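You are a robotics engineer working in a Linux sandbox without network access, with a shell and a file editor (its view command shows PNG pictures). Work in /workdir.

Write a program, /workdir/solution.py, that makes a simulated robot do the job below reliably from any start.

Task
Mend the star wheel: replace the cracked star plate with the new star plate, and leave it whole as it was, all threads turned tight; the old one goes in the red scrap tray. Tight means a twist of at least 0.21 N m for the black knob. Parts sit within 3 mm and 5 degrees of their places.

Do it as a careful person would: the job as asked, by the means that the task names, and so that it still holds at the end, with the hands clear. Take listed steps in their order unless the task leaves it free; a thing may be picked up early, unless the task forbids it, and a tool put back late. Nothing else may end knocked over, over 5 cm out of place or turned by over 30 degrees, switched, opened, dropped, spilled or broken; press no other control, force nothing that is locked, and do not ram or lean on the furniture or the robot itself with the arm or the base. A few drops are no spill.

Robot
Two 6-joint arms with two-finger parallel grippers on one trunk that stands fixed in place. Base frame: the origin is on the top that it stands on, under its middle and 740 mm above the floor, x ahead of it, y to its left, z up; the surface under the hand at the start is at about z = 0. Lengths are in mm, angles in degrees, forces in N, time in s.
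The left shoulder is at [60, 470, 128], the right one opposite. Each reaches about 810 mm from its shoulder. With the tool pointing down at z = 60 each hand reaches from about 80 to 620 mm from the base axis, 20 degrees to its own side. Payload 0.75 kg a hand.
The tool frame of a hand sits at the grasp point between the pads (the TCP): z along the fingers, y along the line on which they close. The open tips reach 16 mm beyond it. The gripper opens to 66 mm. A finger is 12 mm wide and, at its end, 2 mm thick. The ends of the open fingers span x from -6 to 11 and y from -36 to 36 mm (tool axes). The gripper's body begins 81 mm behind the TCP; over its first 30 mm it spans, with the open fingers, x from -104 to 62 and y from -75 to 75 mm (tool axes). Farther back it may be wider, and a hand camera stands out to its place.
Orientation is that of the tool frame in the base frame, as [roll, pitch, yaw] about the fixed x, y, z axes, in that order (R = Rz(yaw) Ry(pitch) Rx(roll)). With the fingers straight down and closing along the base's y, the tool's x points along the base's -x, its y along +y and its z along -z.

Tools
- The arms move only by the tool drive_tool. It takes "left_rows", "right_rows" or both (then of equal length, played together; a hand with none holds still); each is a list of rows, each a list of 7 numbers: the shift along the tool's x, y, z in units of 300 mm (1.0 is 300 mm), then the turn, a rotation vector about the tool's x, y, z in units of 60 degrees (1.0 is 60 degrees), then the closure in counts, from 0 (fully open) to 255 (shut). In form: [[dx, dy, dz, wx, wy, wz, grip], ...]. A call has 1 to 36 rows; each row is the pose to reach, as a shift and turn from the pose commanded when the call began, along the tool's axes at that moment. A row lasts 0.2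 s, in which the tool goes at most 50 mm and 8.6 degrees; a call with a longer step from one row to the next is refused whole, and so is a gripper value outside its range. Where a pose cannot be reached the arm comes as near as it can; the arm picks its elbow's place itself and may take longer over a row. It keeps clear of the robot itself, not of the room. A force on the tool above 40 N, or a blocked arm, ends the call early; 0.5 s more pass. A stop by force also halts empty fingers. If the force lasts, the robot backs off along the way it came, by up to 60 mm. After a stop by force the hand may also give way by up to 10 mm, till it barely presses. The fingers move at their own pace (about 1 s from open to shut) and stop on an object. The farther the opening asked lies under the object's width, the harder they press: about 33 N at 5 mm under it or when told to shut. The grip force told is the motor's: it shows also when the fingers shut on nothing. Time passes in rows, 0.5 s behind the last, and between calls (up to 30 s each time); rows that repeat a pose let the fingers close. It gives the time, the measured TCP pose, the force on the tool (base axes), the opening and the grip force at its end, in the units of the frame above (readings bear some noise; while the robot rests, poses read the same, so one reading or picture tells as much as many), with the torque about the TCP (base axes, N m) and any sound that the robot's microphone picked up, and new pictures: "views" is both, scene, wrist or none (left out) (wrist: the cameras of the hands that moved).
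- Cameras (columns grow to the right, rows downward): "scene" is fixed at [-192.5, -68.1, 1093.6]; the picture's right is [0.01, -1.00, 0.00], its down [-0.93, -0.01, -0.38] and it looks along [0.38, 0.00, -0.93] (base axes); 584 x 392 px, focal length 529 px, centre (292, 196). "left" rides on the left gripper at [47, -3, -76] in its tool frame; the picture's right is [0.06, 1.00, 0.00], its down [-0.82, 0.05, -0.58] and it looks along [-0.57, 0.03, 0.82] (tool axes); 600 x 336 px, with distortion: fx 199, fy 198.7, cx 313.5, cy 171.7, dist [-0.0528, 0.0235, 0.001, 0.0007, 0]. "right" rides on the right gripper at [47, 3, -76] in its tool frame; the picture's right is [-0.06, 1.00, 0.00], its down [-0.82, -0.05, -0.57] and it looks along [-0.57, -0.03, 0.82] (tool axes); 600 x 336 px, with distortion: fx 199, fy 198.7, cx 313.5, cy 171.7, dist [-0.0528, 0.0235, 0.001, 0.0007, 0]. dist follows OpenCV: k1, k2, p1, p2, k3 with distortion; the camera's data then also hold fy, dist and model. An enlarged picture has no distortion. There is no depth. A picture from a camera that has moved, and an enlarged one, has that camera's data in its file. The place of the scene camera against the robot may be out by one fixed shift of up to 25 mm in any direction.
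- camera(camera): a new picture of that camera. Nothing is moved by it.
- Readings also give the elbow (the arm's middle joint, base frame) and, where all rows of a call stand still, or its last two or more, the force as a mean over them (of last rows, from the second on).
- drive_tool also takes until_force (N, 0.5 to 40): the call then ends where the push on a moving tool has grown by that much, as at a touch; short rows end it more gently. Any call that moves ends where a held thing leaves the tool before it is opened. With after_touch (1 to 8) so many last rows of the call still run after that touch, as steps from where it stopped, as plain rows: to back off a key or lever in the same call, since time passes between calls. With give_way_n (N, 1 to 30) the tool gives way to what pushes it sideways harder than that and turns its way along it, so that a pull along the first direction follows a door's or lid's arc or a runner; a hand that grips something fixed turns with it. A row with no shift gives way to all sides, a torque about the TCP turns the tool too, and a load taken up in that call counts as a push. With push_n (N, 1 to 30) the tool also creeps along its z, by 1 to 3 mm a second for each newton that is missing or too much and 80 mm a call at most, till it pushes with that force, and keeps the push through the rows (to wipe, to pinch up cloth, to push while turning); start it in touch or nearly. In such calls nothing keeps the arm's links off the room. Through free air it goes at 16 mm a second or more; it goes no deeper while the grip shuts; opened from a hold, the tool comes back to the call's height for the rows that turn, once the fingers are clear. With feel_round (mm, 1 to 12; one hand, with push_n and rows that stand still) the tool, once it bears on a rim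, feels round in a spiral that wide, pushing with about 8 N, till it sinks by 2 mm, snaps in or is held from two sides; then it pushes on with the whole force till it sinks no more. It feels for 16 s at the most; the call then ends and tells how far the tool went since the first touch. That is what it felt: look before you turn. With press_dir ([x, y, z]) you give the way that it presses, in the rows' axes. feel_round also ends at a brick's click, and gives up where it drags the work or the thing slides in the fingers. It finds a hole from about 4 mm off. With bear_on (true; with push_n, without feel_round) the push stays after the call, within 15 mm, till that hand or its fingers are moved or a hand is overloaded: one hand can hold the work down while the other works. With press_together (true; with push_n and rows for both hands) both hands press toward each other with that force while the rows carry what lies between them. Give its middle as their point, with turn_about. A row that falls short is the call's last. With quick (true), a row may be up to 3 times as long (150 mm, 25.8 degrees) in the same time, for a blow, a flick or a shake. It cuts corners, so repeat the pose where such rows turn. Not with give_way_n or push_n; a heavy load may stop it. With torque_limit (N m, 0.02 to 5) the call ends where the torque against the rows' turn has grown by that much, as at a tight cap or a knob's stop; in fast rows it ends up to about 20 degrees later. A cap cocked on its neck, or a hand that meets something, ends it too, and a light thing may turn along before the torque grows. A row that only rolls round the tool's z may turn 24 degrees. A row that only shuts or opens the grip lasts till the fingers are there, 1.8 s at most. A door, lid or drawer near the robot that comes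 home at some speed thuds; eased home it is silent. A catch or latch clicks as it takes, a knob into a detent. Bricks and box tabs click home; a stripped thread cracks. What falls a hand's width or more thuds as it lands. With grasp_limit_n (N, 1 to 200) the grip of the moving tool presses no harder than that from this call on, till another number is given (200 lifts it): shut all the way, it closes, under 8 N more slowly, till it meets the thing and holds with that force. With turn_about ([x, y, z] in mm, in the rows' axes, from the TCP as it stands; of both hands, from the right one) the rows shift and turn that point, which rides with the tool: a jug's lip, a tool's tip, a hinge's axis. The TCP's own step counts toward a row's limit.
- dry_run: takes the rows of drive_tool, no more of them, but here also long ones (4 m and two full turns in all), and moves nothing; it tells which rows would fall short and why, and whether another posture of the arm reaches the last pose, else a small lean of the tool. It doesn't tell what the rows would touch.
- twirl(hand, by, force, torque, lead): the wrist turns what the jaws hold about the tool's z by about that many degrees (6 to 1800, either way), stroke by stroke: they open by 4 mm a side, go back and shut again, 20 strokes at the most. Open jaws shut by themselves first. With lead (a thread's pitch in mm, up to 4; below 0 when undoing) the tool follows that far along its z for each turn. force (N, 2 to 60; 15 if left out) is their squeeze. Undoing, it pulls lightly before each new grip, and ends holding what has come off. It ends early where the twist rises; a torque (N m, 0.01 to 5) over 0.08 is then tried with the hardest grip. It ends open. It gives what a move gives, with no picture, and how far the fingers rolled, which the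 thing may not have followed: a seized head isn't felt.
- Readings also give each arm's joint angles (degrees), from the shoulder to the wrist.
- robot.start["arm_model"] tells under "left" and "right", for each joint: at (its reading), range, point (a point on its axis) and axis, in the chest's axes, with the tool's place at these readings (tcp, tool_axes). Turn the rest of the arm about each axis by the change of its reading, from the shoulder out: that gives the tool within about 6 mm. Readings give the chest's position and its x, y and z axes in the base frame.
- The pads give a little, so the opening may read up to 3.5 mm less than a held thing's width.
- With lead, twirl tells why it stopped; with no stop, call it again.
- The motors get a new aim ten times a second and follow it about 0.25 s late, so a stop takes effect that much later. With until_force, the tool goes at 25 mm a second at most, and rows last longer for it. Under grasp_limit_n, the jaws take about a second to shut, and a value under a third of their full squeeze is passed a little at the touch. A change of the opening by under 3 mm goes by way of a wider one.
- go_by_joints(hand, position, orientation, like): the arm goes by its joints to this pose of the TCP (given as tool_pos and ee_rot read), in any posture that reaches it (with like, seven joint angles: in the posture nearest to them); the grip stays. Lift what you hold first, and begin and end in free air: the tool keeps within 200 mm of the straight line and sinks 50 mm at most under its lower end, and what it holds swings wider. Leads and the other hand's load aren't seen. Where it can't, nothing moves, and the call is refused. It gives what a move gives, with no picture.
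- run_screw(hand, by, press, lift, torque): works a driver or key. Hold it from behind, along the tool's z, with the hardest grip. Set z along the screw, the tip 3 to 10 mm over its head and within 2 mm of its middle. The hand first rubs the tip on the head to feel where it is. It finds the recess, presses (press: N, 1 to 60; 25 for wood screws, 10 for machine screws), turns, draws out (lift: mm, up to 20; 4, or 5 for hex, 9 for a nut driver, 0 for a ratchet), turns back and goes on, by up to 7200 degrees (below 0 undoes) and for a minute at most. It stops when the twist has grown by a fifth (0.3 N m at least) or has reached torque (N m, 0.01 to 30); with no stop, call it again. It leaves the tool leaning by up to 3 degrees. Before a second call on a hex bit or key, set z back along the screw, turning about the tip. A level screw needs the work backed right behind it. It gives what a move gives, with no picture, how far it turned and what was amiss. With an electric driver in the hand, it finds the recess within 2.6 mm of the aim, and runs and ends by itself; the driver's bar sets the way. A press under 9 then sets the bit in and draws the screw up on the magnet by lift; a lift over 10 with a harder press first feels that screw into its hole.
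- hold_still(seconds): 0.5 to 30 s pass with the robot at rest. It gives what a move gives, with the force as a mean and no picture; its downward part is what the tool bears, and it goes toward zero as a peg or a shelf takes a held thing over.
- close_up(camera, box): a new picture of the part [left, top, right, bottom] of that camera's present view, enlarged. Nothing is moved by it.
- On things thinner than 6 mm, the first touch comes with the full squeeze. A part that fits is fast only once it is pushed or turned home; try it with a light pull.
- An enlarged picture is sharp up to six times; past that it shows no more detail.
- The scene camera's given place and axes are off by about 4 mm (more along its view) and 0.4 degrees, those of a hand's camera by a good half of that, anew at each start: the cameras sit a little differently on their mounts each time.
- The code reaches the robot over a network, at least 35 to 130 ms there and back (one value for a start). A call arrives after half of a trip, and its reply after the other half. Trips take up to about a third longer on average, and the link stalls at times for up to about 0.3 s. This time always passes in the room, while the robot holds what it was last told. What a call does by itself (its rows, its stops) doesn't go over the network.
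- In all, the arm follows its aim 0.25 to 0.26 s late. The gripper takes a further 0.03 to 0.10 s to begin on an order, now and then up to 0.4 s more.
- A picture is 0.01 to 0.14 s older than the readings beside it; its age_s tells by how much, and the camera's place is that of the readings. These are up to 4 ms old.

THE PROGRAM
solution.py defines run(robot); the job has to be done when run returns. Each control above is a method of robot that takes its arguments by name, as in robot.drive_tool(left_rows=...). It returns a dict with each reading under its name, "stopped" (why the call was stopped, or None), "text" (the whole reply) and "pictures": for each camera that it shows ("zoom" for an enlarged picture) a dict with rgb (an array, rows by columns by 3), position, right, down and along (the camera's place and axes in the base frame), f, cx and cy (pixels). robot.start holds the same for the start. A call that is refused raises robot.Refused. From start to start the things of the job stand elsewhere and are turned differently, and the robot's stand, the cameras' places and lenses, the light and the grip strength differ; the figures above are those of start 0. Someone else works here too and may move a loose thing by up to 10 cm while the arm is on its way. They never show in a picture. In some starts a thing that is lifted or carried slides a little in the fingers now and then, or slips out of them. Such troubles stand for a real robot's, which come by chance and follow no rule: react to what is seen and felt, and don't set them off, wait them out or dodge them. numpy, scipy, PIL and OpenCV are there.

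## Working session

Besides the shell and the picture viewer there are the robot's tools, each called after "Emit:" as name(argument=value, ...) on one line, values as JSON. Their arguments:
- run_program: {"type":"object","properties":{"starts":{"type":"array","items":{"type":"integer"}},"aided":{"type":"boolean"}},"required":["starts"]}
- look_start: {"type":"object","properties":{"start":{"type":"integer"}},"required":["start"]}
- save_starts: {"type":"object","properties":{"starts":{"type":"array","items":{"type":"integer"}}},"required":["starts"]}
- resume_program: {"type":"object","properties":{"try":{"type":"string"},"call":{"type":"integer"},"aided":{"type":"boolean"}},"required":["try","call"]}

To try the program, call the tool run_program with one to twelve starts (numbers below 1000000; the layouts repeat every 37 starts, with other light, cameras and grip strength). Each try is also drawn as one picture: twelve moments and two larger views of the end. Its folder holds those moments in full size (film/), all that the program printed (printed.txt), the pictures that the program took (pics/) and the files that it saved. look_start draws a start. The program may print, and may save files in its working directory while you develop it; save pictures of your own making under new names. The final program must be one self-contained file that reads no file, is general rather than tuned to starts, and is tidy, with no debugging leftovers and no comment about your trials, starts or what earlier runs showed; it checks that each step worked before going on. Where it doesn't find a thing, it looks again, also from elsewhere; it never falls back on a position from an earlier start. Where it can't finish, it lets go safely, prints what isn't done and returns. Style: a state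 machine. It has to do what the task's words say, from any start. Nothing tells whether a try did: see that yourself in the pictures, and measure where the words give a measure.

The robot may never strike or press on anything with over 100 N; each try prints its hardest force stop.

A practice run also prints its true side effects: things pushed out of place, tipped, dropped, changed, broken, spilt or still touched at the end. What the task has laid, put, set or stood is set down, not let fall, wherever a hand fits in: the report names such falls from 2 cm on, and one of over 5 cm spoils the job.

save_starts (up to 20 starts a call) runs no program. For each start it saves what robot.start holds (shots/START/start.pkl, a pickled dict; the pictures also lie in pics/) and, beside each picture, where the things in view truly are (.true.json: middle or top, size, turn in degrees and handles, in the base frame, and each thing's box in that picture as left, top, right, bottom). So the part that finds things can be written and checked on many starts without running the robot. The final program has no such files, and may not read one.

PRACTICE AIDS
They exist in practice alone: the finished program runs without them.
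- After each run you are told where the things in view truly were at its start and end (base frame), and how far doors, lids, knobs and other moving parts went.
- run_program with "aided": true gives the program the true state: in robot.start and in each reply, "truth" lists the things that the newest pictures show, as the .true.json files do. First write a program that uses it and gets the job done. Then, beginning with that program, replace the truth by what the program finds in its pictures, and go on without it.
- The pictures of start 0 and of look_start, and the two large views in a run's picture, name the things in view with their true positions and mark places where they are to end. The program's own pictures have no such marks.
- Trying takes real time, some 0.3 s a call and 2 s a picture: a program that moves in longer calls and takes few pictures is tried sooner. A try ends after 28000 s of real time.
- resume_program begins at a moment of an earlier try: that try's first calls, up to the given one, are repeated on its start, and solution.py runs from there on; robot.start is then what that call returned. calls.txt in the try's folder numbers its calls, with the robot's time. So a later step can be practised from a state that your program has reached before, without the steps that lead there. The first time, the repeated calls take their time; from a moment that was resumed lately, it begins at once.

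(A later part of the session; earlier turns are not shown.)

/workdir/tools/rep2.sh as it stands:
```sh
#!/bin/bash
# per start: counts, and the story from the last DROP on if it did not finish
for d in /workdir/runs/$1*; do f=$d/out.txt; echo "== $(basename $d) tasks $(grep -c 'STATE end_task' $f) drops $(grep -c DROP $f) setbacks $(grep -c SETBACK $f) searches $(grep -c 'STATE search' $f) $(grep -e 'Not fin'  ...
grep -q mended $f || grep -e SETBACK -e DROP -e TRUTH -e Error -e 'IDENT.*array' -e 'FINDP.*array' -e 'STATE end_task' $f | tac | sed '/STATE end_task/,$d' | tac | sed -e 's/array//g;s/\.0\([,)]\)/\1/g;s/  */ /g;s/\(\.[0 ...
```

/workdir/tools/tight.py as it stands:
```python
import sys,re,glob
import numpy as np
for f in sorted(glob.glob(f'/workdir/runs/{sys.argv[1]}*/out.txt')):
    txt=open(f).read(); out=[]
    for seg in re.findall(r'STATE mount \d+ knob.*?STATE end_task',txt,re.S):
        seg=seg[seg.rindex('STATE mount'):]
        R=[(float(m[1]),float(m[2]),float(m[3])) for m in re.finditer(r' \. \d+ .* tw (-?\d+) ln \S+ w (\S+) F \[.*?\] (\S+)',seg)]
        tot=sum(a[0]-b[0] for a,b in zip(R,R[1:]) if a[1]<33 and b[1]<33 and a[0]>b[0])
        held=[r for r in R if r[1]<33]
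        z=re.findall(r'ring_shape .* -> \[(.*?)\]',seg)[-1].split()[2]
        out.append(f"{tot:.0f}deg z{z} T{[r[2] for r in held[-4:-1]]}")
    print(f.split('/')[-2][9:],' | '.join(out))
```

Emit:
run_program(starts=[160,161,162,163,164,165,166,167,168,169,170,171])

```text
start 160: the program ran to its end; ended at 1391 s after 944 calls; force stops 0; side effects: none; picture: runs/035_start160/film.png
truly, at the start (base frame, mm): new star plate middle [231.0, 347.0, 29.0], turned -42.0 degrees; blue star plate middle [175.0, 50.0, 97.0], turned -90.0 degrees; black knob middle [211.0, 50.0, 113.0], turned -90.0 degrees; black knob middle [157.0, 81.0, 113.0], turned -90.0 degrees; black knob middle [157.0, 19.0, 113.0], turned -90.0 degrees; cracked star plate middle [175.0, 50.0, 55.0], turned -90.0 degrees; red scrap tray top [205.0, -240.0, 4.0], turned -180.0 degrees; star wheel leaflet middle [485.0, 162.0, 133.0], turned -84.0 degrees; plate stand middle [231.0, 347.0, 12.0], turned -62.0 degrees; masking tape middle [535.0, -450.0, 13.0], turned -90.0 degrees; red scrap tray middle [205.0, -240.0, 14.0], turned -90.0 degrees; paper towel roll middle [535.0, 580.0, 115.0], turned -90.0 degrees
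truly, at the end (base frame, mm): new star plate middle [176.0, 49.0, 55.0], turned 150.0 degrees; blue star plate middle [176.0, 50.0, 97.0], turned -90.0 degrees; black knob middle [211.0, 50.0, 113.0], turned -3.0 degrees; black knob middle [157.0, 81.0, 113.0], turned -35.0 degrees; black knob middle [157.0, 19.0, 113.0], turned -4.0 degrees; cracked star plate middle [207.0, -240.0, 9.0], turned -90.0 degrees; red scrap tray top [205.0, -240.0, 4.0], turned -180.0 degrees; plate stand middle [231.0, 347.0, 12.0], turned -62.0 degrees; paper towel roll middle [535.0, 580.0, 115.0], turned -90.0 degrees; red scrap tray middle [205.0, -240.0, 14.0], turned -90.0 degrees; masking tape middle [535.0, -450.0, 13.0], turned -90.0 degrees; star wheel leaflet middle [485.0, 162.0, 133.0], turned -84.0 degrees

start 161: the program ran to its end; ended at 920 s after 662 calls; force stops 0; side effects: none; picture: runs/035_start161/film.png
truly, at the start (base frame, mm): new star plate middle [253.0, 343.0, 29.0], turned -37.0 degrees; blue star plate middle [175.0, 50.0, 97.0], turned -90.0 degrees; black knob middle [211.0, 50.0, 113.0], turned -90.0 degrees; black knob middle [157.0, 81.0, 113.0], turned -90.0 degrees; black knob middle [157.0, 19.0, 113.0], turned -90.0 degrees; cracked star plate middle [175.0, 50.0, 55.0], turned -90.0 degrees; red scrap tray top [205.0, -240.0, 4.0], turned 180.0 degrees; star wheel leaflet middle [504.0, 13.0, 133.0], turned -87.0 degrees; plate stand middle [253.0, 343.0, 12.0], turned -57.0 degrees; red scrap tray middle [205.0, -240.0, 14.0], turned -90.0 degrees; paper towel roll middle [535.0, 580.0, 115.0], turned -90.0 degrees
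truly, at the end (base frame, mm): new star plate middle [253.0, 343.0, 29.0], turned -37.0 degrees; blue star plate middle [269.0, 522.0, 5.0], turned -89.0 degrees; spacer middle [416.0, 432.0, 16.0], turned -35.0 degrees; spacer middle [425.0, 353.0, 16.0], turned -14.0 degrees; black knob middle [347.0, 429.0, 11.0], turned -135.0 degrees; black knob middle [383.0, 388.0, 11.0], turned -136.0 degrees; black knob middle [380.0, 474.0, 11.0], turned -105.0 degrees; cracked star plate middle [175.0, 50.0, 55.0], turned -89.0 degrees; red scrap tray top [205.0, -240.0, 4.0], turned 180.0 degrees; plate stand middle [253.0, 343.0, 12.0], turned -57.0 degrees; paper towel roll middle [535.0, 580.0, 115.0], turned -90.0 degrees; red scrap tray middle [205.0, -240.0, 14.0], turned -90.0 degrees; masking tape middle [535.0, -450.0, 13.0], turned -90.0 degrees

start 162: the program ran to its end; ended at 1369 s after 993 calls; force stops 0; side effects: none; picture: runs/035_start162/film.png
truly, at the start (base frame, mm): new star plate middle [253.0, 204.0, 29.0], turned -40.0 degrees; blue star plate middle [175.0, 50.0, 97.0], turned -90.0 degrees; black knob middle [211.0, 50.0, 113.0], turned -90.0 degrees; black knob middle [157.0, 81.0, 113.0], turned -90.0 degrees; black knob middle [157.0, 19.0, 113.0], turned -90.0 degrees; cracked star plate middle [175.0, 50.0, 55.0], turned -90.0 degrees; red scrap tray top [205.0, -240.0, 4.0], turned 180.0 degrees; plate stand middle [253.0, 204.0, 12.0], turned -60.0 degrees; star wheel leaflet middle [516.0, 73.0, 133.0], turned -89.0 degrees; red scrap tray middle [205.0, -240.0, 14.0], turned -90.0 degrees
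truly, at the end (base frame, mm): new star plate middle [174.0, 50.0, 55.0], turned -90.0 degrees; blue star plate middle [175.0, 50.0, 97.0], turned -91.0 degrees; black knob middle [211.0, 50.0, 113.0], turned -30.0 degrees; black knob middle [157.0, 81.0, 113.0], turned 3.0 degrees; black knob middle [157.0, 19.0, 113.0], turned -7.0 degrees; cracked star plate middle [207.0, -243.0, 9.0], turned -91.0 degrees; red scrap tray top [205.0, -240.0, 4.0], turned 180.0 degrees; red scrap tray middle [205.0, -240.0, 14.0], turned -90.0 degrees; masking tape middle [535.0, -450.0, 13.0], turned -90.0 degrees; plate stand middle [253.0, 204.0, 12.0], turned -60.0 degrees

start 163: the program ran to its end; ended at 1372 s after 962 calls; force stops 0; side effects: none; picture: runs/035_start163/film.png
truly, at the start (base frame, mm): new star plate middle [189.0, 272.0, 29.0], turned -96.0 degrees; blue star plate middle [125.0, 100.0, 97.0], turned -90.0 degrees; black knob middle [161.0, 100.0, 113.0], turned -90.0 degrees; black knob middle [107.0, 131.0, 113.0], turned -90.0 degrees; black knob middle [107.0, 69.0, 113.0], turned -90.0 degrees; cracked star plate middle [125.0, 100.0, 55.0], turned -90.0 degrees; red scrap tray top [155.0, -190.0, 4.0], turned -180.0 degrees; plate stand middle [189.0, 272.0, 12.0], turned -116.0 degrees; paper towel roll middle [485.0, 630.0, 115.0], turned -90.0 degrees; masking tape middle [485.0, -400.0, 13.0], turned -90.0 degrees; parts bin middle [445.0, -770.0, 63.0], turned -90.0 degrees; red scrap tray middle [155.0, -190.0, 14.0], turned -90.0 degrees
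truly, at the end (base frame, mm): new star plate middle [126.0, 100.0, 55.0], turned 150.0 degrees; blue star plate middle [125.0, 99.0, 97.0], turned -90.0 degrees; black knob middle [161.0, 100.0, 113.0], turned 0.0 degrees; black knob middle [107.0, 131.0, 113.0], turned -14.0 degrees; black knob middle [107.0, 69.0, 113.0], turned -16.0 degrees; cracked star plate middle [157.0, -188.0, 9.0], turned -135.0 degrees; red scrap tray top [155.0, -190.0, 4.0], turned -180.0 degrees; paper towel roll middle [485.0, 630.0, 115.0], turned -90.0 degrees; masking tape middle [485.0, -400.0, 13.0], turned -90.0 degrees; plate stand middle [189.0, 272.0, 12.0], turned -116.0 degrees; red scrap tray middle [155.0, -190.0, 14.0], turned -90.0 degrees; parts bin middle [445.0, -770.0, 63.0], turned -90.0 degrees

start 164: the program ran to its end; ended at 1530 s after 1032 calls; force stops 0; side effects: none; picture: runs/035_start164/film.png
truly, at the start (base frame, mm): new star plate middle [199.0, 287.0, 29.0], turned -46.0 degrees; blue star plate middle [175.0, 50.0, 97.0], turned -90.0 degrees; black knob middle [211.0, 50.0, 113.0], turned -90.0 degrees; black knob middle [157.0, 81.0, 113.0], turned -90.0 degrees; black knob middle [157.0, 19.0, 113.0], turned -90.0 degrees; cracked star plate middle [175.0, 50.0, 55.0], turned -90.0 degrees; red scrap tray top [205.0, -240.0, 4.0], turned 180.0 degrees; star wheel leaflet middle [489.0, 92.0, 133.0], turned -85.0 degrees; plate stand middle [199.0, 287.0, 12.0], turned -66.0 degrees; red scrap tray middle [205.0, -240.0, 14.0], turned -90.0 degrees
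truly, at the end (base frame, mm): new star plate middle [176.0, 49.0, 55.0], turned -90.0 degrees; blue star plate middle [175.0, 50.0, 97.0], turned -91.0 degrees; spacer middle [157.0, 81.0, 76.0], turned -91.0 degrees; black knob middle [211.0, 50.0, 113.0], turned 100.0 degrees; black knob middle [157.0, 81.0, 113.0], turned -3.0 degrees; black knob middle [157.0, 19.0, 113.0], turned -2.0 degrees; cracked star plate middle [207.0, -236.0, 9.0], turned -90.0 degrees; red scrap tray top [205.0, -240.0, 4.0], turned 180.0 degrees; plate stand middle [199.0, 287.0, 12.0], turned -66.0 degrees; red scrap tray middle [205.0, -240.0, 14.0], turned -90.0 degrees; masking tape middle [535.0, -450.0, 13.0], turned -90.0 degrees

start 165: the program ran to its end; ended at 1411 s after 944 calls; force stops 0; side effects: none; picture: runs/035_start165/film.png
truly, at the start (base frame, mm): new star plate middle [181.0, 219.0, 29.0], turned -106.0 degrees; blue star plate middle [175.0, 50.0, 97.0], turned -90.0 degrees; black knob middle [211.0, 50.0, 113.0], turned -90.0 degrees; black knob middle [157.0, 81.0, 113.0], turned -90.0 degrees; black knob middle [157.0, 19.0, 113.0], turned -90.0 degrees; cracked star plate middle [175.0, 50.0, 55.0], turned -90.0 degrees; red scrap tray top [205.0, -240.0, 4.0], turned 180.0 degrees; star wheel leaflet middle [438.0, 113.0, 133.0], turned -81.0 degrees; plate stand middle [181.0, 219.0, 12.0], turned -126.0 degrees; red scrap tray middle [205.0, -240.0, 14.0], turned -90.0 degrees; paper towel roll middle [535.0, 580.0, 115.0], turned -90.0 degrees
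truly, at the end (base frame, mm): new star plate middle [176.0, 49.0, 55.0], turned -90.0 degrees; blue star plate middle [175.0, 50.0, 97.0], turned -90.0 degrees; black knob middle [211.0, 50.0, 113.0], turned 4.0 degrees; black knob middle [157.0, 81.0, 113.0], turned -5.0 degrees; black knob middle [157.0, 19.0, 113.0], turned -8.0 degrees; cracked star plate middle [202.0, -239.0, 9.0], turned -149.0 degrees; red scrap tray top [205.0, -240.0, 4.0], turned 180.0 degrees; red scrap tray middle [205.0, -240.0, 14.0], turned -90.0 degrees; masking tape middle [535.0, -450.0, 13.0], turned -90.0 degrees; plate stand middle [181.0, 219.0, 12.0], turned -126.0 degrees; star wheel leaflet middle [438.0, 113.0, 133.0], turned -81.0 degrees

start 166: the program ran to its end; ended at 1399 s after 960 calls; force stops 0; side effects: none; picture: runs/035_start166/film.png
truly, at the start (base frame, mm): new star plate middle [247.0, 324.0, 29.0], turned -44.0 degrees; blue star plate middle [175.0, 50.0, 97.0], turned -90.0 degrees; black knob middle [211.0, 50.0, 113.0], turned -90.0 degrees; black knob middle [157.0, 81.0, 113.0], turned -90.0 degrees; black knob middle [157.0, 19.0, 113.0], turned -90.0 degrees; cracked star plate middle [175.0, 50.0, 55.0], turned -90.0 degrees; red scrap tray top [205.0, -240.0, 4.0], turned 180.0 degrees; star wheel leaflet middle [503.0, 38.0, 133.0], turned -86.0 degrees; plate stand middle [247.0, 324.0, 12.0], turned -64.0 degrees; red scrap tray middle [205.0, -240.0, 14.0], turned -90.0 degrees
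truly, at the end (base frame, mm): new star plate middle [174.0, 50.0, 55.0], turned -90.0 degrees; blue star plate middle [175.0, 51.0, 97.0], turned -90.0 degrees; black knob middle [211.0, 50.0, 113.0], turned -32.0 degrees; black knob middle [157.0, 81.0, 113.0], turned -9.0 degrees; black knob middle [157.0, 19.0, 113.0], turned 1.0 degrees; cracked star plate middle [208.0, -239.0, 9.0], turned -90.0 degrees; red scrap tray top [205.0, -240.0, 4.0], turned 180.0 degrees; plate stand middle [247.0, 324.0, 12.0], turned -64.0 degrees; paper towel roll middle [535.0, 580.0, 115.0], turned -90.0 degrees; red scrap tray middle [205.0, -240.0, 14.0], turned -90.0 degrees; masking tape middle [535.0, -450.0, 13.0], turned -90.0 degrees

start 167: the program ran to its end; ended at 1335 s after 974 calls; force stops 0; side effects: none; picture: runs/035_start167/film.png
truly, at the start (base frame, mm): new star plate middle [226.0, 247.0, 29.0], turned -73.0 degrees; blue star plate middle [175.0, 100.0, 97.0], turned -90.0 degrees; black knob middle [211.0, 100.0, 113.0], turned -90.0 degrees; black knob middle [157.0, 131.0, 113.0], turned -90.0 degrees; black knob middle [157.0, 69.0, 113.0], turned -90.0 degrees; cracked star plate middle [175.0, 100.0, 55.0], turned -90.0 degrees; red scrap tray top [205.0, -190.0, 4.0], turned -180.0 degrees; star wheel leaflet middle [481.0, 204.0, 133.0], turned -97.0 degrees; plate stand middle [226.0, 247.0, 12.0], turned -93.0 degrees; masking tape middle [535.0, -400.0, 13.0], turned -90.0 degrees; red scrap tray middle [205.0, -190.0, 14.0], turned -90.0 degrees
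truly, at the end (base frame, mm): new star plate middle [176.0, 99.0, 55.0], turned -90.0 degrees; blue star plate middle [175.0, 100.0, 97.0], turned -90.0 degrees; black knob middle [211.0, 100.0, 113.0], turned -77.0 degrees; black knob middle [157.0, 131.0, 113.0], turned 0.0 degrees; black knob middle [157.0, 69.0, 113.0], turned -4.0 degrees; cracked star plate middle [205.0, -187.0, 9.0], turned -90.0 degrees; red scrap tray top [205.0, -190.0, 4.0], turned 180.0 degrees; paper towel roll middle [535.0, 630.0, 115.0], turned -90.0 degrees; plate stand middle [226.0, 247.0, 12.0], turned -93.0 degrees; masking tape middle [535.0, -400.0, 13.0], turned -90.0 degrees; star wheel leaflet middle [481.0, 204.0, 133.0], turned -97.0 degrees; red scrap tray middle [205.0, -190.0, 14.0], turned -90.0 degrees; parts bin middle [495.0, -770.0, 63.0], turned -90.0 degrees

start 168: the program ran to its end; ended at 1343 s after 921 calls; force stops 0; side effects: none; picture: runs/035_start168/film.png
truly, at the start (base frame, mm): new star plate middle [220.0, 221.0, 29.0], turned -104.0 degrees; blue star plate middle [125.0, 100.0, 97.0], turned -90.0 degrees; black knob middle [161.0, 100.0, 113.0], turned -90.0 degrees; black knob middle [107.0, 131.0, 113.0], turned -90.0 degrees; black knob middle [107.0, 69.0, 113.0], turned -90.0 degrees; cracked star plate middle [125.0, 100.0, 55.0], turned -90.0 degrees; red scrap tray top [155.0, -190.0, 4.0], turned -180.0 degrees; paper towel roll middle [485.0, 630.0, 115.0], turned -90.0 degrees; masking tape middle [485.0, -400.0, 13.0], turned -90.0 degrees; plate stand middle [220.0, 221.0, 12.0], turned -124.0 degrees; parts bin middle [445.0, -770.0, 63.0], turned -90.0 degrees; red scrap tray middle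 [155.0, -190.0, 14.0], turned -90.0 degrees
truly, at the end (base frame, mm): new star plate middle [126.0, 100.0, 55.0], turned -90.0 degrees; blue star plate middle [125.0, 99.0, 97.0], turned -90.0 degrees; black knob middle [161.0, 100.0, 113.0], turned -5.0 degrees; black knob middle [107.0, 131.0, 113.0], turned -14.0 degrees; black knob middle [107.0, 69.0, 113.0], turned -16.0 degrees; cracked star plate middle [153.0, -185.0, 9.0], turned -134.0 degrees; red scrap tray top [155.0, -190.0, 4.0], turned -180.0 degrees; paper towel roll middle [485.0, 630.0, 115.0], turned -90.0 degrees; masking tape middle [485.0, -400.0, 13.0], turned -90.0 degrees; plate stand middle [220.0, 221.0, 12.0], turned -124.0 degrees; red scrap tray middle [155.0, -190.0, 14.0], turned -90.0 degrees; parts bin middle [445.0, -770.0, 63.0], turned -90.0 degrees

start 169: the program ran to its end; ended at 1405 s after 980 calls; force stops 0; side effects: none; picture: runs/035_start169/film.png
truly, at the start (base frame, mm): new star plate middle [60.0, 258.0, 29.0], turned -108.0 degrees; blue star plate middle [125.0, 100.0, 97.0], turned -90.0 degrees; black knob middle [161.0, 100.0, 113.0], turned -90.0 degrees; black knob middle [107.0, 131.0, 113.0], turned -90.0 degrees; black knob middle [107.0, 69.0, 113.0], turned -90.0 degrees; cracked star plate middle [125.0, 100.0, 55.0], turned -90.0 degrees; red scrap tray top [155.0, -190.0, 4.0], turned -180.0 degrees; masking tape middle [485.0, -400.0, 13.0], turned -90.0 degrees; plate stand middle [60.0, 258.0, 12.0], turned -128.0 degrees; star wheel leaflet middle [428.0, 70.0, 133.0], turned -87.0 degrees; parts bin middle [445.0, -770.0, 63.0], turned -90.0 degrees; red scrap tray middle [155.0, -190.0, 14.0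], turned -90.0 degrees; paper towel roll middle [485.0, 630.0, 115.0], turned -90.0 degrees
truly, at the end (base frame, mm): new star plate middle [125.0, 99.0, 55.0], turned 30.0 degrees; blue star plate middle [125.0, 100.0, 97.0], turned -90.0 degrees; black knob middle [161.0, 100.0, 113.0], turned -7.0 degrees; black knob middle [107.0, 131.0, 113.0], turned -8.0 degrees; black knob middle [107.0, 69.0, 113.0], turned -12.0 degrees; cracked star plate middle [156.0, -188.0, 9.0], turned -134.0 degrees; red scrap tray top [155.0, -190.0, 4.0], turned -180.0 degrees; paper towel roll middle [485.0, 630.0, 115.0], turned -90.0 degrees; masking tape middle [485.0, -400.0, 13.0], turned -90.0 degrees; plate stand middle [60.0, 258.0, 12.0], turned -128.0 degrees; red scrap tray middle [155.0, -190.0, 14.0], turned -90.0 degrees; parts bin middle [445.0, -770.0, 63.0], turned -90.0 degrees

start 170: the program ran to its end; ended at 1412 s after 966 calls; force stops 0; side effects: none; picture: runs/035_start170/film.png
truly, at the start (base frame, mm): new star plate middle [135.0, 273.0, 29.0], turned -77.0 degrees; blue star plate middle [175.0, 50.0, 97.0], turned -90.0 degrees; black knob middle [211.0, 50.0, 113.0], turned -90.0 degrees; black knob middle [157.0, 81.0, 113.0], turned -90.0 degrees; black knob middle [157.0, 19.0, 113.0], turned -90.0 degrees; cracked star plate middle [175.0, 50.0, 55.0], turned -90.0 degrees; red scrap tray top [205.0, -240.0, 4.0], turned 180.0 degrees; star wheel leaflet middle [471.0, -3.0, 133.0], turned -102.0 degrees; paper towel roll middle [535.0, 580.0, 115.0], turned -90.0 degrees; red scrap tray middle [205.0, -240.0, 14.0], turned -90.0 degrees; plate stand middle [135.0, 273.0, 12.0], turned -97.0 degrees
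truly, at the end (base frame, mm): new star plate middle [176.0, 50.0, 55.0], turned 30.0 degrees; blue star plate middle [175.0, 50.0, 97.0], turned -90.0 degrees; black knob middle [211.0, 50.0, 113.0], turned -33.0 degrees; black knob middle [157.0, 81.0, 113.0], turned -7.0 degrees; black knob middle [157.0, 19.0, 113.0], turned -10.0 degrees; cracked star plate middle [206.0, -241.0, 9.0], turned -150.0 degrees; red scrap tray top [205.0, -240.0, 4.0], turned 180.0 degrees; paper towel roll middle [535.0, 580.0, 115.0], turned -90.0 degrees; masking tape middle [535.0, -450.0, 13.0], turned -90.0 degrees; red scrap tray middle [205.0, -240.0, 14.0], turned -90.0 degrees; plate stand middle [135.0, 273.0, 12.0], turned -97.0 degrees

start 171: the program ran to its end; ended at 1348 s after 959 calls; force stops 0; side effects: none; picture: runs/035_start171/film.png
truly, at the start (base frame, mm): new star plate middle [189.0, 212.0, 29.0], turned -106.0 degrees; blue star plate middle [175.0, 50.0, 97.0], turned -90.0 degrees; black knob middle [211.0, 50.0, 113.0], turned -90.0 degrees; black knob middle [157.0, 81.0, 113.0], turned -90.0 degrees; black knob middle [157.0, 19.0, 113.0], turned -90.0 degrees; cracked star plate middle [175.0, 50.0, 55.0], turned -90.0 degrees; red scrap tray top [205.0, -240.0, 4.0], turned -180.0 degrees; star wheel leaflet middle [486.0, 126.0, 133.0], turned -85.0 degrees; plate stand middle [189.0, 212.0, 12.0], turned -126.0 degrees; red scrap tray middle [205.0, -240.0, 14.0], turned -90.0 degrees
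truly, at the end (base frame, mm): new star plate middle [175.0, 51.0, 55.0], turned -90.0 degrees; blue star plate middle [175.0, 51.0, 97.0], turned -90.0 degrees; black knob middle [211.0, 50.0, 113.0], turned -29.0 degrees; black knob middle [157.0, 81.0, 113.0], turned -4.0 degrees; black knob middle [157.0, 19.0, 113.0], turned 89.0 degrees; cracked star plate middle [208.0, -237.0, 9.0], turned -91.0 degrees; red scrap tray top [205.0, -240.0, 4.0], turned -180.0 degrees; red scrap tray middle [205.0, -240.0, 14.0], turned -90.0 degrees; masking tape middle [535.0, -450.0, 13.0], turned -90.0 degrees; plate stand middle [189.0, 212.0, 12.0], turned -126.0 degrees; star wheel leaflet middle [486.0, 126.0, 133.0], turned -85.0 degrees
```

```bash
cd /workdir; tools/rep2.sh 035 20 160; python3 tools/tight.py 035
```

```text
== 035_start160 tasks 17 drops 0 setbacks 0 searches 0 The star wheel is mended, and the cracked plate is in the sc
== 035_start161 tasks 7 drops 0 setbacks 12 searches 12 Not finished: the fingers have missed the cracked plate. Lef
SETBACK 411 the fingers have missed the cracked plate ['pick', 'shut']
 TRUTH cracked plate {} last [163.8 47.4 54.9]
 FINDP 122 [164. 48.] (([166.5, 52.3, 56.0]), 0) 0.5
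SETBACK 430 the fingers have missed the cracked plate ['pick', 'shut']
 TRUTH cracked plate {} last [163.9 47.3 55.6]
 FINDP 128 [164. 48.] (([168.0, 53.9, 55.0]), 0) 0.5
SETBACK 452 stopped in row 6 (right hand): the held thing left the tool; the commanded ['lift', 'move', 'follow']
 TRUTH cracked plate {} last [164.2 47.1 72.0]
 FINDP 134 [164. 48.] (([164.4, 51.5, 56.4]), 0) 0.5
SETBACK 473 the fingers have missed the cracked plate ['pick', 'shut']
 TRUTH cracked plate {} last [163.8 47.4 55.2]
 FINDP 140 [164. 48.] (([167.0, 53.1, 55.5]), 0) 0.4
SETBACK 501 the fingers have missed the cracked plate ['pick', 'shut']
 TRUTH cracked plate {} last [163.8 47.3 54.8]
 FINDP 146 [164. 48.] (([165.7, 50.4, 55.6]), 0) 0.4
SETBACK 523 the fingers have missed the cracked plate ['pick', 'shut']
 TRUTH cracked plate {} last [163.9 47.4 55.1]
 FINDP 152 [164. 48.] (([167.8, 52.8, 55.4]), 0) 0.4
SETBACK 544 the fingers have missed the cracked plate ['pick', 'shut']
 TRUTH cracked plate {} last [163.8 47.4 55.0]
== 035_start162 tasks 17 drops 0 setbacks 1 searches 0 The star wheel is mended, and the cracked plate is in the sc
== 035_start163 tasks 17 drops 0 setbacks 0 searches 0 The star wheel is mended, and the cracked plate is in the sc
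== 035_start164 tasks 17 drops 0 setbacks 1 searches 1 The star wheel is mended, and the cracked plate is in the sc
== 035_start165 tasks 17 drops 0 setbacks 0 searches 0 The star wheel is mended, and the cracked plate is in the sc
== 035_start166 tasks 17 drops 0 setbacks 0 searches 1 The star wheel is mended, and the cracked plate is in the sc
== 035_start167 tasks 17 drops 0 setbacks 0 searches 0 The star wheel is mended, and the cracked plate is in the sc
== 035_start168 tasks 17 drops 0 setbacks 0 searches 0 The star wheel is mended, and the cracked plate is in the sc
== 035_start169 tasks 17 drops 0 setbacks 0 searches 1 The star wheel is mended, and the cracked plate is in the sc
== 035_start170 tasks 17 drops 0 setbacks 0 searches 1 The star wheel is mended, and the cracked plate is in the sc
== 035_start171 tasks 17 drops 0 setbacks 0 searches 0 The star wheel is mended, and the cracked plate is in the sc
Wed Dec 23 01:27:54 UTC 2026
160 2131deg z101.54 T[0.33, 0.39, 0.47] | 2130deg z101.67 T[0.36, 0.42, 0.43] | 2134deg z101.59 T[0.38, 0.41, 0.47]
161 
162 2136deg z100.92 T[0.41, 0.43, 0.45] | 2133deg z101.27 T[0.32, 0.43, 0.45] | 2136deg z101.03 T[0.36, 0.44, 0.49]
163 2172deg z101.94 T[0.32, 0.41, 0.44] | 2137deg z101.11 T[0.4, 0.42, 0.53] | 2139deg z100.59 T[0.35, 0.4, 0.44]
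164 2366deg z100.76 T[0.4, 0.43, 0.43] | 2131deg z101.23 T[0.33, 0.42, 0.45] | 2155deg z101.18 T[0.24, 0.39, 0.48]
165 2135deg z101.36 T[0.37, 0.42, 0.46] | 2130deg z101.39 T[0.36, 0.42, 0.47] | 2139deg z101.45 T[0.36, 0.41, 0.45]
166 2133deg z100.96 T[0.38, 0.43, 0.44] | 2132deg z101.14 T[0.37, 0.39, 0.47] | 2133deg z100.9 T[0.31, 0.42, 0.45]
167 2238deg z101.21 T[0.31, 0.43, 0.47] | 2172deg z100.97 T[0.19, 0.4, 0.45] | 2135deg z101.35 T[0.3, 0.42, 0.46]
168 2136deg z101.12 T[0.37, 0.41, 0.46] | 2141deg z101.4 T[0.39, 0.41, 0.46] | 2135deg z100.59 T[0.37, 0.43, 0.49]
169 2133deg z101.06 T[0.37, 0.4, 0.47] | 2135deg z101.17 T[0.34, 0.43, 0.45] | 2451deg z100.81 T[0.39, 0.41, 0.48]
170 2138deg z101.16 T[0.42, 0.42, 0.46] | 2139deg z101.11 T[0.38, 0.41, 0.49] | 2138deg z101.27 T[0.35, 0.42, 0.48]
171 2122deg z101.16 T[0.37, 0.41, 0.44] | 2136deg z101.03 T[0.36, 0.41, 0.48] | 2419deg z101.6 T[0.34, 0.46, 0.44]
```

View /workdir/runs/035_start161/film.png

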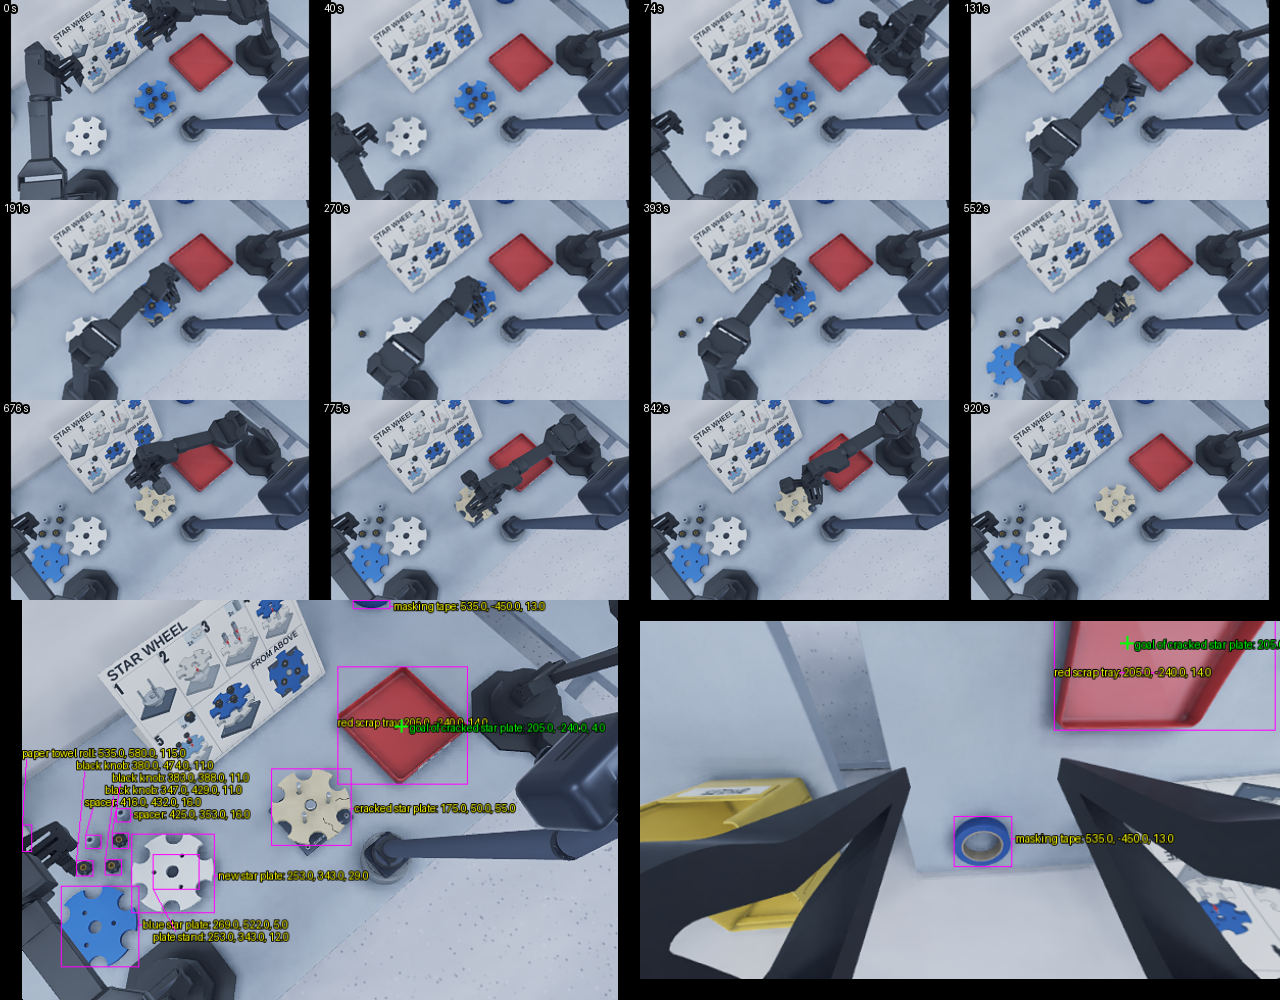

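```bash
cd /workdir; f=runs/035_start161/out.txt; head -60 $f | cut -c1-150; echo ...; awk '/STATE begin_task.*cracked/{c++} c>=1 && c<=3' $f | cut -c1-170 | head -120
```

```text
      . 1 0.0 r [282.  -61.7 271.8] tw -61 ln 1.0 w 66.0 F [-0.2, -0.7, 0.5] -0.01
      . 1 0.0 l [309.7 282.  312.3] tw 37 ln 0.7 w 65.7 F [-0.5, -0.4, 1.0] 0.02
STATE prepare 1   
      . 2 3.8 r [ 277.7 -472.5  248.3] tw 1 ln 0.9 w 66.0 F [3.4, 0.1, 3.2] -0.03
      . 3 6.2 l [277.8 469.2 249.4] tw 0 ln 0.6 w 65.7 F [3.8, 0.3, 2.4] 0.03
      . 4 8.8 r [ 278.5 -469.4  126.2] tw 0 ln 0.6 w 66.0 F [0.3, -0.2, 2.2] 0.0
      . 6 11.0 r [ 278.4 -471.2  128.9] tw 40 ln 0.0 w 66.0 F [-0.4, -0.2, -2.3] 0.03
      . 8 14.6 r [ 280.4 -469.3  128.5] tw -40 ln 0.5 w 66.0 F [-1.4, -0.2, 0.0] 0.03
      . 10 17.3 l [278.1 470.7 127.6] tw 0 ln 0.7 w 65.7 F [0.0, 1.1, 2.4] 0.01
STATE find_wheel 11   
      . 12 23.7 r [ 170.6 -170.2  244.6] tw 21 ln 1.6 w 66.0 F [-1.7, -2.9, -1.8] -0.03
      . 14 26.0 r [156.6  -4.6 192.3] tw 0 ln 0.8 w 66.0 F [-0.8, -7.7, -3.8] -0.02
      . 16 29.5 r [193.7  14.1 164. ] tw 54 ln 0.9 w 66.0 F [-3.0, -8.9, -2.4] -0.04
      . 18 34.7 r [130.   26.2 163.5] tw -54 ln 0.5 w 66.0 F [-0.7, -0.9, -2.8] 0.03
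      . 20 40.0 r [ 279.6 -470.3  242.1] tw 0 ln 2.0 w 66.0 F [-2.1, 0.1, -3.7] -0.04
      . 21 45.0 l [169.8 168.9 243.3] tw -21 ln 1.6 w 65.7 F [-0.9, 3.2, -2.2] -0.01
      . 23 46.7 l [170.7 104.2 194.9] tw 0 ln 0.7 w 65.7 F [-2.2, 4.9, -1.8] -0.03
      . 25 50.3 l [139.3  67.1 163.9] tw 55 ln 0.8 w 65.7 F [-1.0, 6.0, -0.5] -0.05
      . 27 55.4 l [205.7  85.2 168.5] tw -54 ln 0.5 w 65.7 F [-1.5, 4.1, -2.2] 0.04
      . 29 62.4 l [281.8 469.4 245.1] tw 0 ln 1.1 w 65.7 F [-2.2, -0.6, -3.1] 0.0
STATE survey 29   
      . 30 65.1 r [ 291.32 -540.24  248.1 ] tw -23 ln 0.8 w 66.0 F [-3.4, 1.2, -3.1] 0.0
      . 32 67.6 r [ 289.57 -461.79  250.8 ] tw -2 ln 0.2 w 66.0 F [2.4, -0.2, -0.7] -0.05
      . 34 70.1 r [ 260.7  -270.03  247.24] tw -45 ln 0.8 w 66.0 F [-2.5, -2.7, -2.5] 0.03
      . 36 72.2 r [ 158.98 -249.88  250.92] tw -66 ln 0.3 w 66.0 F [2.3, 4.3, 1.8] -0.02
      . 38 74.2 r [  58.7 -240.3  249.3] tw -90 ln 0.2 w 66.0 F [1.0, -1.4, 0.7] 0.01
      . 40 78.5 r [ 169.91 -169.21  245.54] tw 20 ln 0.9 w 66.0 F [-2.1, -4.8, -2.7] -0.03
      . 42 83.4 r [ 281.33 -468.96  246.09] tw 0 ln 1.2 w 66.0 F [-3.1, -0.6, -2.6] 0.03
      . 43 86.0 l [292.   540.15 247.11] tw 24 ln 1.0 w 65.7 F [-2.8, -1.6, -1.8] 0.01
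      . 45 88.5 l [291.09 460.62 248.88] tw 2 ln 0.3 w 65.7 F [3.8, -0.1, 0.1] 0.0
      . 47 91.0 l [261.18 269.16 247.15] tw 45 ln 0.6 w 65.7 F [-1.7, 2.8, -2.5] -0.04
      . 49 93.0 l [160.64 250.16 249.14] tw 66 ln 0.3 w 65.7 F [2.8, -3.2, 1.7] -0.04
      . 51 94.9 l [ 58.03 240.49 248.45] tw 91 ln 0.6 w 65.7 F [1.7, 2.7, -2.5] -0.06
      . 53 99.4 l [171.33 169.08 246.64] tw -21 ln 0.6 w 65.7 F [-1.8, 3.9, -2.3] 0.01
      . 55 104.3 l [281.31 469.84 245.85] tw 0 ln 1.2 w 65.7 F [-3.5, 0.2, -2.2] 0.0
STATE begin_task 55 knob to the table  
      . 56 109.5 r [ 282.02 -469.26  251.44] tw 0 ln 0.5 w 66.0 F [1.6, -0.3, -1.3] 0.05
STATE check_spot 56 knob to the table  
      . 57 111.1 l [361.   463.83 215.64] tw 1 ln 0.9 w 65.7 F [-3.4, -0.7, -1.8] 0.03
STATE take 58 knob to the table  
      . 59 112.5 l [361.19 463.43 215.86] tw 1 ln 0.9 w 42.3 F [-2.5, 0.4, -1.6] 0.02
STATE approach_knob 59 knob to the table  
      . 60 117.1 l [148.22  17.33 156.45] tw -1 ln 1.2 w 42.3 F [-0.7, 6.6, -1.7] 0.0
    seek 25 sight_wheel shape 0.94 [ 1.08 -0.03  0.12  0.07 -0.08  0.02] -> [164.94  47.4   92.12] 0.1
    seek 26 measure_knob ring_shape 0.91 [ 0.01 -0.25 -0.64  0.05 -0.01 -0.  ] -> [144.84  16.62 101.36] 0.1
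      . 63 124.0 l [145.19  17.5  140.02] tw -158 ln 1.3 w 42.3 F [0.9, -0.4, 1.7] 0.03
STATE unscrew 63 knob to the table  
    seek 27 sight_wheel shape 0.96 [ 0.34  0.31 -0.01 -0.08  0.16  0.03] -> [164.2   47.74  91.99] 0.2
    seek 28 measure_knob ring_shape 0.93 [-0.13  0.22  0.08 -0.05 -0.02  0.  ] -> [144.7   17.09 101.44] 0.0
      . 66 125.6 l [146.43  17.54 121.09] tw -158 ln 0.4 w 42.3 F [0.7, -3.6, 1.4] -0.01
      . 67 126.6 l [145.73  17.33 120.73] tw -158 ln 0.5 w 42.3 F [-1.1, -0.8, 1.2] 0.03
      . 68 127.6 l [144.43  16.74 120.28] tw -158 ln 0.7 w 42.3 F [0.4, -1.7, 1.4] -0.03
      . 69 128.6 l [145.16  18.38 118.45] tw -158 ln 0.5 w 42.3 F [1.9, -5.6, 0.8] -0.01
      . 70 129.6 l [144.83  16.38 120.4 ] tw -158 ln 0.2 w 42.3 F [1.2, -5.7, -0.9] 0.01
      . 71 130.6 l [145.33  16.17 120.5 ] tw -158 ln 0.1 w 27.2 F [0.1, -4.4, 0.2] 0.0
      . 72 134.2 l [144.53  16.1  121.49] tw 157 ln 0.1 w 27.1 F [0.6, -3.3, -0.1] -0.03
      . 73 135.2 l [144.63  16.1  121.49] tw 157 ln 0.1 w 27.1 F [-0.4, -2.2, 2.5] -0.01
      . 74 136.2 l [144.63  16.1  121.49] tw 157 ln 0.1 w 42.0 F [0.2, -2.2, 1.7] 0.02
      . 75 139.8 l [145.83  15.57 120.89] tw -158 ln 0.4 w 42.0 F [0.2, 0.0, -0.2] 0.01
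    seek 29 sight_wheel shape 0.94 [-0.02 -0.09  0.18  0.02  0.04  0.03] -> [163.84  47.34  92.18] 0.0
...
STATE begin_task 396 cracked plate to the tray  
      . 397 610.1 l [279.51 469.49 251.19] tw 0 ln 0.3 w 41.8 F [4.1, -0.5, 1.3] 0.02
STATE take 397 cracked plate to the tray  
      . 398 611.1 r [ 281.86 -469.47  254.08] tw 0 ln 0.9 w 52.0 F [0.6, -0.1, 0.6] -0.03
STATE pick 398 cracked plate to the tray  (array([163.86,  47.43,  55.  ]), 0, 'hold', 0)
      . 399 618.2 r [192.49  -9.22 115.47] tw 45 ln 1.7 w 52.0 F [0.1, 1.9, 2.4] 0.0
    seek 117 sight_wheel shape 0.92 [ 0.95 -2.08  0.01 -0.17 -0.01 -0.35] -> [164.81  45.35  50.01] 0.2
    seek 118 sight_part shape 0.76 [ 0.   -0.01  0.21 -0.03 -0.02  0.01] -> [163.87  47.42  50.21] 0.0
      . 402 619.7 r [192.5   -8.75  76.67] tw 44 ln 1.5 w 52.0 F [0.0, 1.9, 2.7] 0.06
      . 403 620.8 r [192.66  -8.52  74.77] tw 44 ln 1.4 w 52.0 F [0.6, 0.1, -2.8] 0.02
      . 404 621.9 r [191.78  -6.69  85.32] tw 44 ln 0.0 w 52.0 F [-0.9, 0.1, -3.2] -0.02
    seek 119 sight_wheel shape 0.89 [-0.23 -1.04  0.03 -0.06  0.01  0.  ] -> [163.63  46.39  50.03] 0.1
    seek 120 sight_part shape 0.69 [-0.03 -0.01 -0.3  -0.01  0.11  0.01] -> [163.83  47.4   49.91] 0.1
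      . 408 624.2 r [192.07  -5.69  71.24] tw 44 ln 0.5 w 52.0 F [0.5, 0.9, 3.5] 0.0
      . 409 625.2 r [192.77  -6.79  66.85] tw 44 ln 0.2 w 52.0 F [-2.5, -7.7, -2.1] -0.04
      . 410 626.3 r [193.1   -6.51  68.74] tw 44 ln 0.2 w 52.0 F [-0.5, 1.4, -1.1] 0.0
      . 411 627.7 r [193.29  -6.41  69.03] tw 44 ln 0.2 w 0.0 F [0.5, 1.6, -1.4] 0.03
SETBACK 411 the fingers have missed the cracked plate ['pick', 'shut']
STATE recover 411 cracked plate to the tray  
      . 412 628.7 r [193.39  -6.19  69.24] tw 44 ln 0.1 w 0.0 F [-0.2, 1.9, 0.1] -0.01
      . 413 629.6 r [193.39  -6.19  69.24] tw 44 ln 0.1 w 0.0 F [0.1, 1.4, 0.8] -0.02
      . 414 631.3 r [193.59  -6.19  69.24] tw 44 ln 0.1 w 51.7 F [0.5, 2.3, 0.2] -0.04
      . 415 633.3 r [193.73  -7.12 127.63] tw 44 ln 0.3 w 51.7 F [0.8, 1.5, -3.2] -0.03
STATE search 415 cracked plate to the tray  
   TRUTH cracked plate {} last [163.84  47.41  54.91]
      . 418 634.6 r [194.14  -6.87 128.72] tw 44 ln 0.3 w 65.9 F [0.3, 1.6, -2.1] -0.02
      . 419 637.2 r [148.13 -24.41 305.5 ] tw 0 ln 0.2 w 65.9 F [-1.1, -9.5, -6.8] 0.02
    FINDP 122 [164.  48.] (array([166.51,  52.32,  56.08]), 0) 0.5
STATE begin_task 420 cracked plate to the tray  
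STATE take 420 cracked plate to the tray  
      . 421 638.9 r [148.32 -23.72 305.2 ] tw 0 ln 0.3 w 51.9 F [0.8, 2.6, 3.6] 0.01
STATE pick 421 cracked plate to the tray  (array([166.51,  52.32,  56.08]), 0, 'hold', 0)
      . 422 641.5 r [132.48   2.04 127.09] tw -23 ln 0.3 w 51.9 F [0.8, 0.4, 2.8] 0.0
    seek 123 sight_wheel shape 0.89 [-1.21  1.72  0.51  0.04  0.07  0.04] -> [162.65  49.15  50.51] 0.1
    seek 124 sight_part shape 0.86 [-2.64 -4.88 -1.03 -0.05  0.01  0.16] -> [163.87  47.44  50.05] 0.0
      . 425 643.3 r [130.7   -4.93  85.58] tw -23 ln 0.4 w 51.9 F [-0.1, 1.5, 2.5] 0.02
    seek 125 sight_wheel shape 0.85 [-0.06 -1.42  0.4  -0.07  0.   -0.02] -> [163.8  46.   50.4] 0.1
    seek 126 sight_part shape 0.86 [ 0.1  -0.14  0.62 -0.08 -0.04 -0.08] -> [163.97  47.3   50.67] 0.1
      . 429 645.0 r [131.76  -4.21  68.57] tw -23 ln 0.1 w 51.9 F [0.3, 1.1, 2.6] 0.02
      . 430 646.4 r [132.55  -4.53  67.58] tw -23 ln 0.1 w 0.2 F [0.4, -0.5, 4.0] 0.0
SETBACK 430 the fingers have missed the cracked plate ['pick', 'shut']
STATE recover 430 cracked plate to the tray  
      . 431 647.4 r [132.56  -4.73  67.68] tw -23 ln 0.1 w 0.2 F [-0.7, -3.7, -0.4] 0.0
      . 432 648.4 r [132.56  -4.62  67.78] tw -23 ln 0.1 w 0.2 F [-0.1, -3.6, -0.2] -0.02
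      . 433 649.8 r [132.53  -4.03  67.77] tw -24 ln 0.3 w 51.6 F [1.1, 2.4, 1.8] 0.0
      . 434 651.6 r [133.32  -4.72 125.28] tw -24 ln 0.1 w 51.6 F [0.2, 0.5, -3.1] -0.03
STATE search 434 cracked plate to the tray  
   TRUTH cracked plate {} last [163.97  47.31  55.67]
      . 437 652.9 r [133.42  -4.23 128.39] tw -24 ln 0.5 w 65.5 F [0.9, 0.4, -3.0] -0.01
      . 438 655.1 r [148.71 -26.48 305.81] tw 0 ln 0.2 w 65.5 F [-1.2, -5.0, -3.7] 0.02
    FINDP 128 [164.  48.] (array([168.04,  53.97,  55.09]), 0) 0.5
STATE begin_task 439 cracked plate to the tray  
STATE take 439 cracked plate to the tray  
      . 440 656.7 r [149.11 -26.18 305.81] tw 0 ln 0.3 w 51.8 F [0.9, 3.5, 2.3] 0.04
STATE pick 440 cracked plate to the tray  (array([168.04,  53.97,  55.09]), 0, 'hold', 0)
      . 441 661.8 r [230.03  50.76 124.4 ] tw 105 ln 0.1 w 51.8 F [0.2, 2.1, 2.8] 0.02
    seek 129 sight_wheel shape 0.88 [ 3.13  3.97 -1.15  0.04  0.04 -0.79] -> [166.99  51.4   48.85] 0.1
    seek 130 sight_part shape 0.87 [-4.22 -6.64  0.59 -0.12 -0.01  0.92] -> [163.81  47.35  50.69] 0.0
      . 444 663.4 r [223.92  45.66  79.27] tw 106 ln 0.5 w 51.8 F [5.1, 12.1, 0.5] -0.02
      . 445 664.4 r [223.5   44.86  84.84] tw 106 ln 0.3 w 51.8 F [1.9, 8.5, -0.1] -0.03
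    seek 131 sight_wheel shape 0.85 [-0.71 -2.05 -0.65 -0.04 -0.06 -0.02] -> [163.16  45.38  49.35] 0.1
    seek 132 sight_part shape 0.84 [-0.11 -0.13 -1.38 -0.06  0.09  0.02] -> [163.7   47.22  49.3 ] 0.1
      . 449 666.2 r [225.31  46.9   72.52] tw 106 ln 0.4 w 51.8 F [3.0, 9.4, 0.5] 0.0
      . 450 667.2 r [224.49  45.28  67.84] tw 106 ln 0.1 w 51.8 F [-0.6, -0.6, 0.8] 0.0
      . 451 668.4 r [222.37  48.07  66.71] tw 105 ln 0.7 w 37.4 F [3.3, 10.9, 4.5] 0.0
STATE lift 451 cracked plate to the tray  
      . 452 670.8 r [222.91  48.15  84.73] tw 105 ln 1.0 w 0.0 F [3.1, 6.2, 2.5] 0.01
   !! 452 670.8 right [222.91  48.15  84.73] 0.0 ['stopped in row 6 (right hand): the held thing left the tool; the commanded pose is now the measured one']
SETBACK 452 stopped in row 6 (right hand): the held thing left the tool; the commanded  ['lift', 'move', 'follow']
STATE recover 452 cracked plate to the tray  
      . 453 671.8 r [222.9   48.04  84.53] tw 105 ln 1.0 w 0.0 F [0.8, 6.5, 1.8] 0.03
      . 454 672.8 r [222.9   47.93  84.43] tw 105 ln 1.0 w 0.0 F [2.1, 4.9, 1.6] 0.0
      . 455 674.2 r [222.66  46.64  84.73] tw 106 ln 0.6 w 51.9 F [-0.1, -0.7, -0.7] 0.02
      . 456 676.2 r [222.73  46.18 145.77] tw 105 ln 0.4 w 51.9 F [-4.3, -9.6, -3.4] -0.01
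STATE search 456 cracked plate to the tray  
   TRUTH cracked plate {} last [164.26  47.16  72.01]
      . 459 677.5 r [222.73  46.18 145.77] tw 105 ln 0.4 w 65.8 F [-0.5, -0.2, -0.2] -0.04
      . 460 681.9 r [147.86 -24.43 303.65] tw 0 ln 0.2 w 65.8 F [-0.6, 0.2, -3.6] 0.03
    FINDP 134 [164.  48.] (array([164.45,  51.56,  56.43]), 0) 0.5
```

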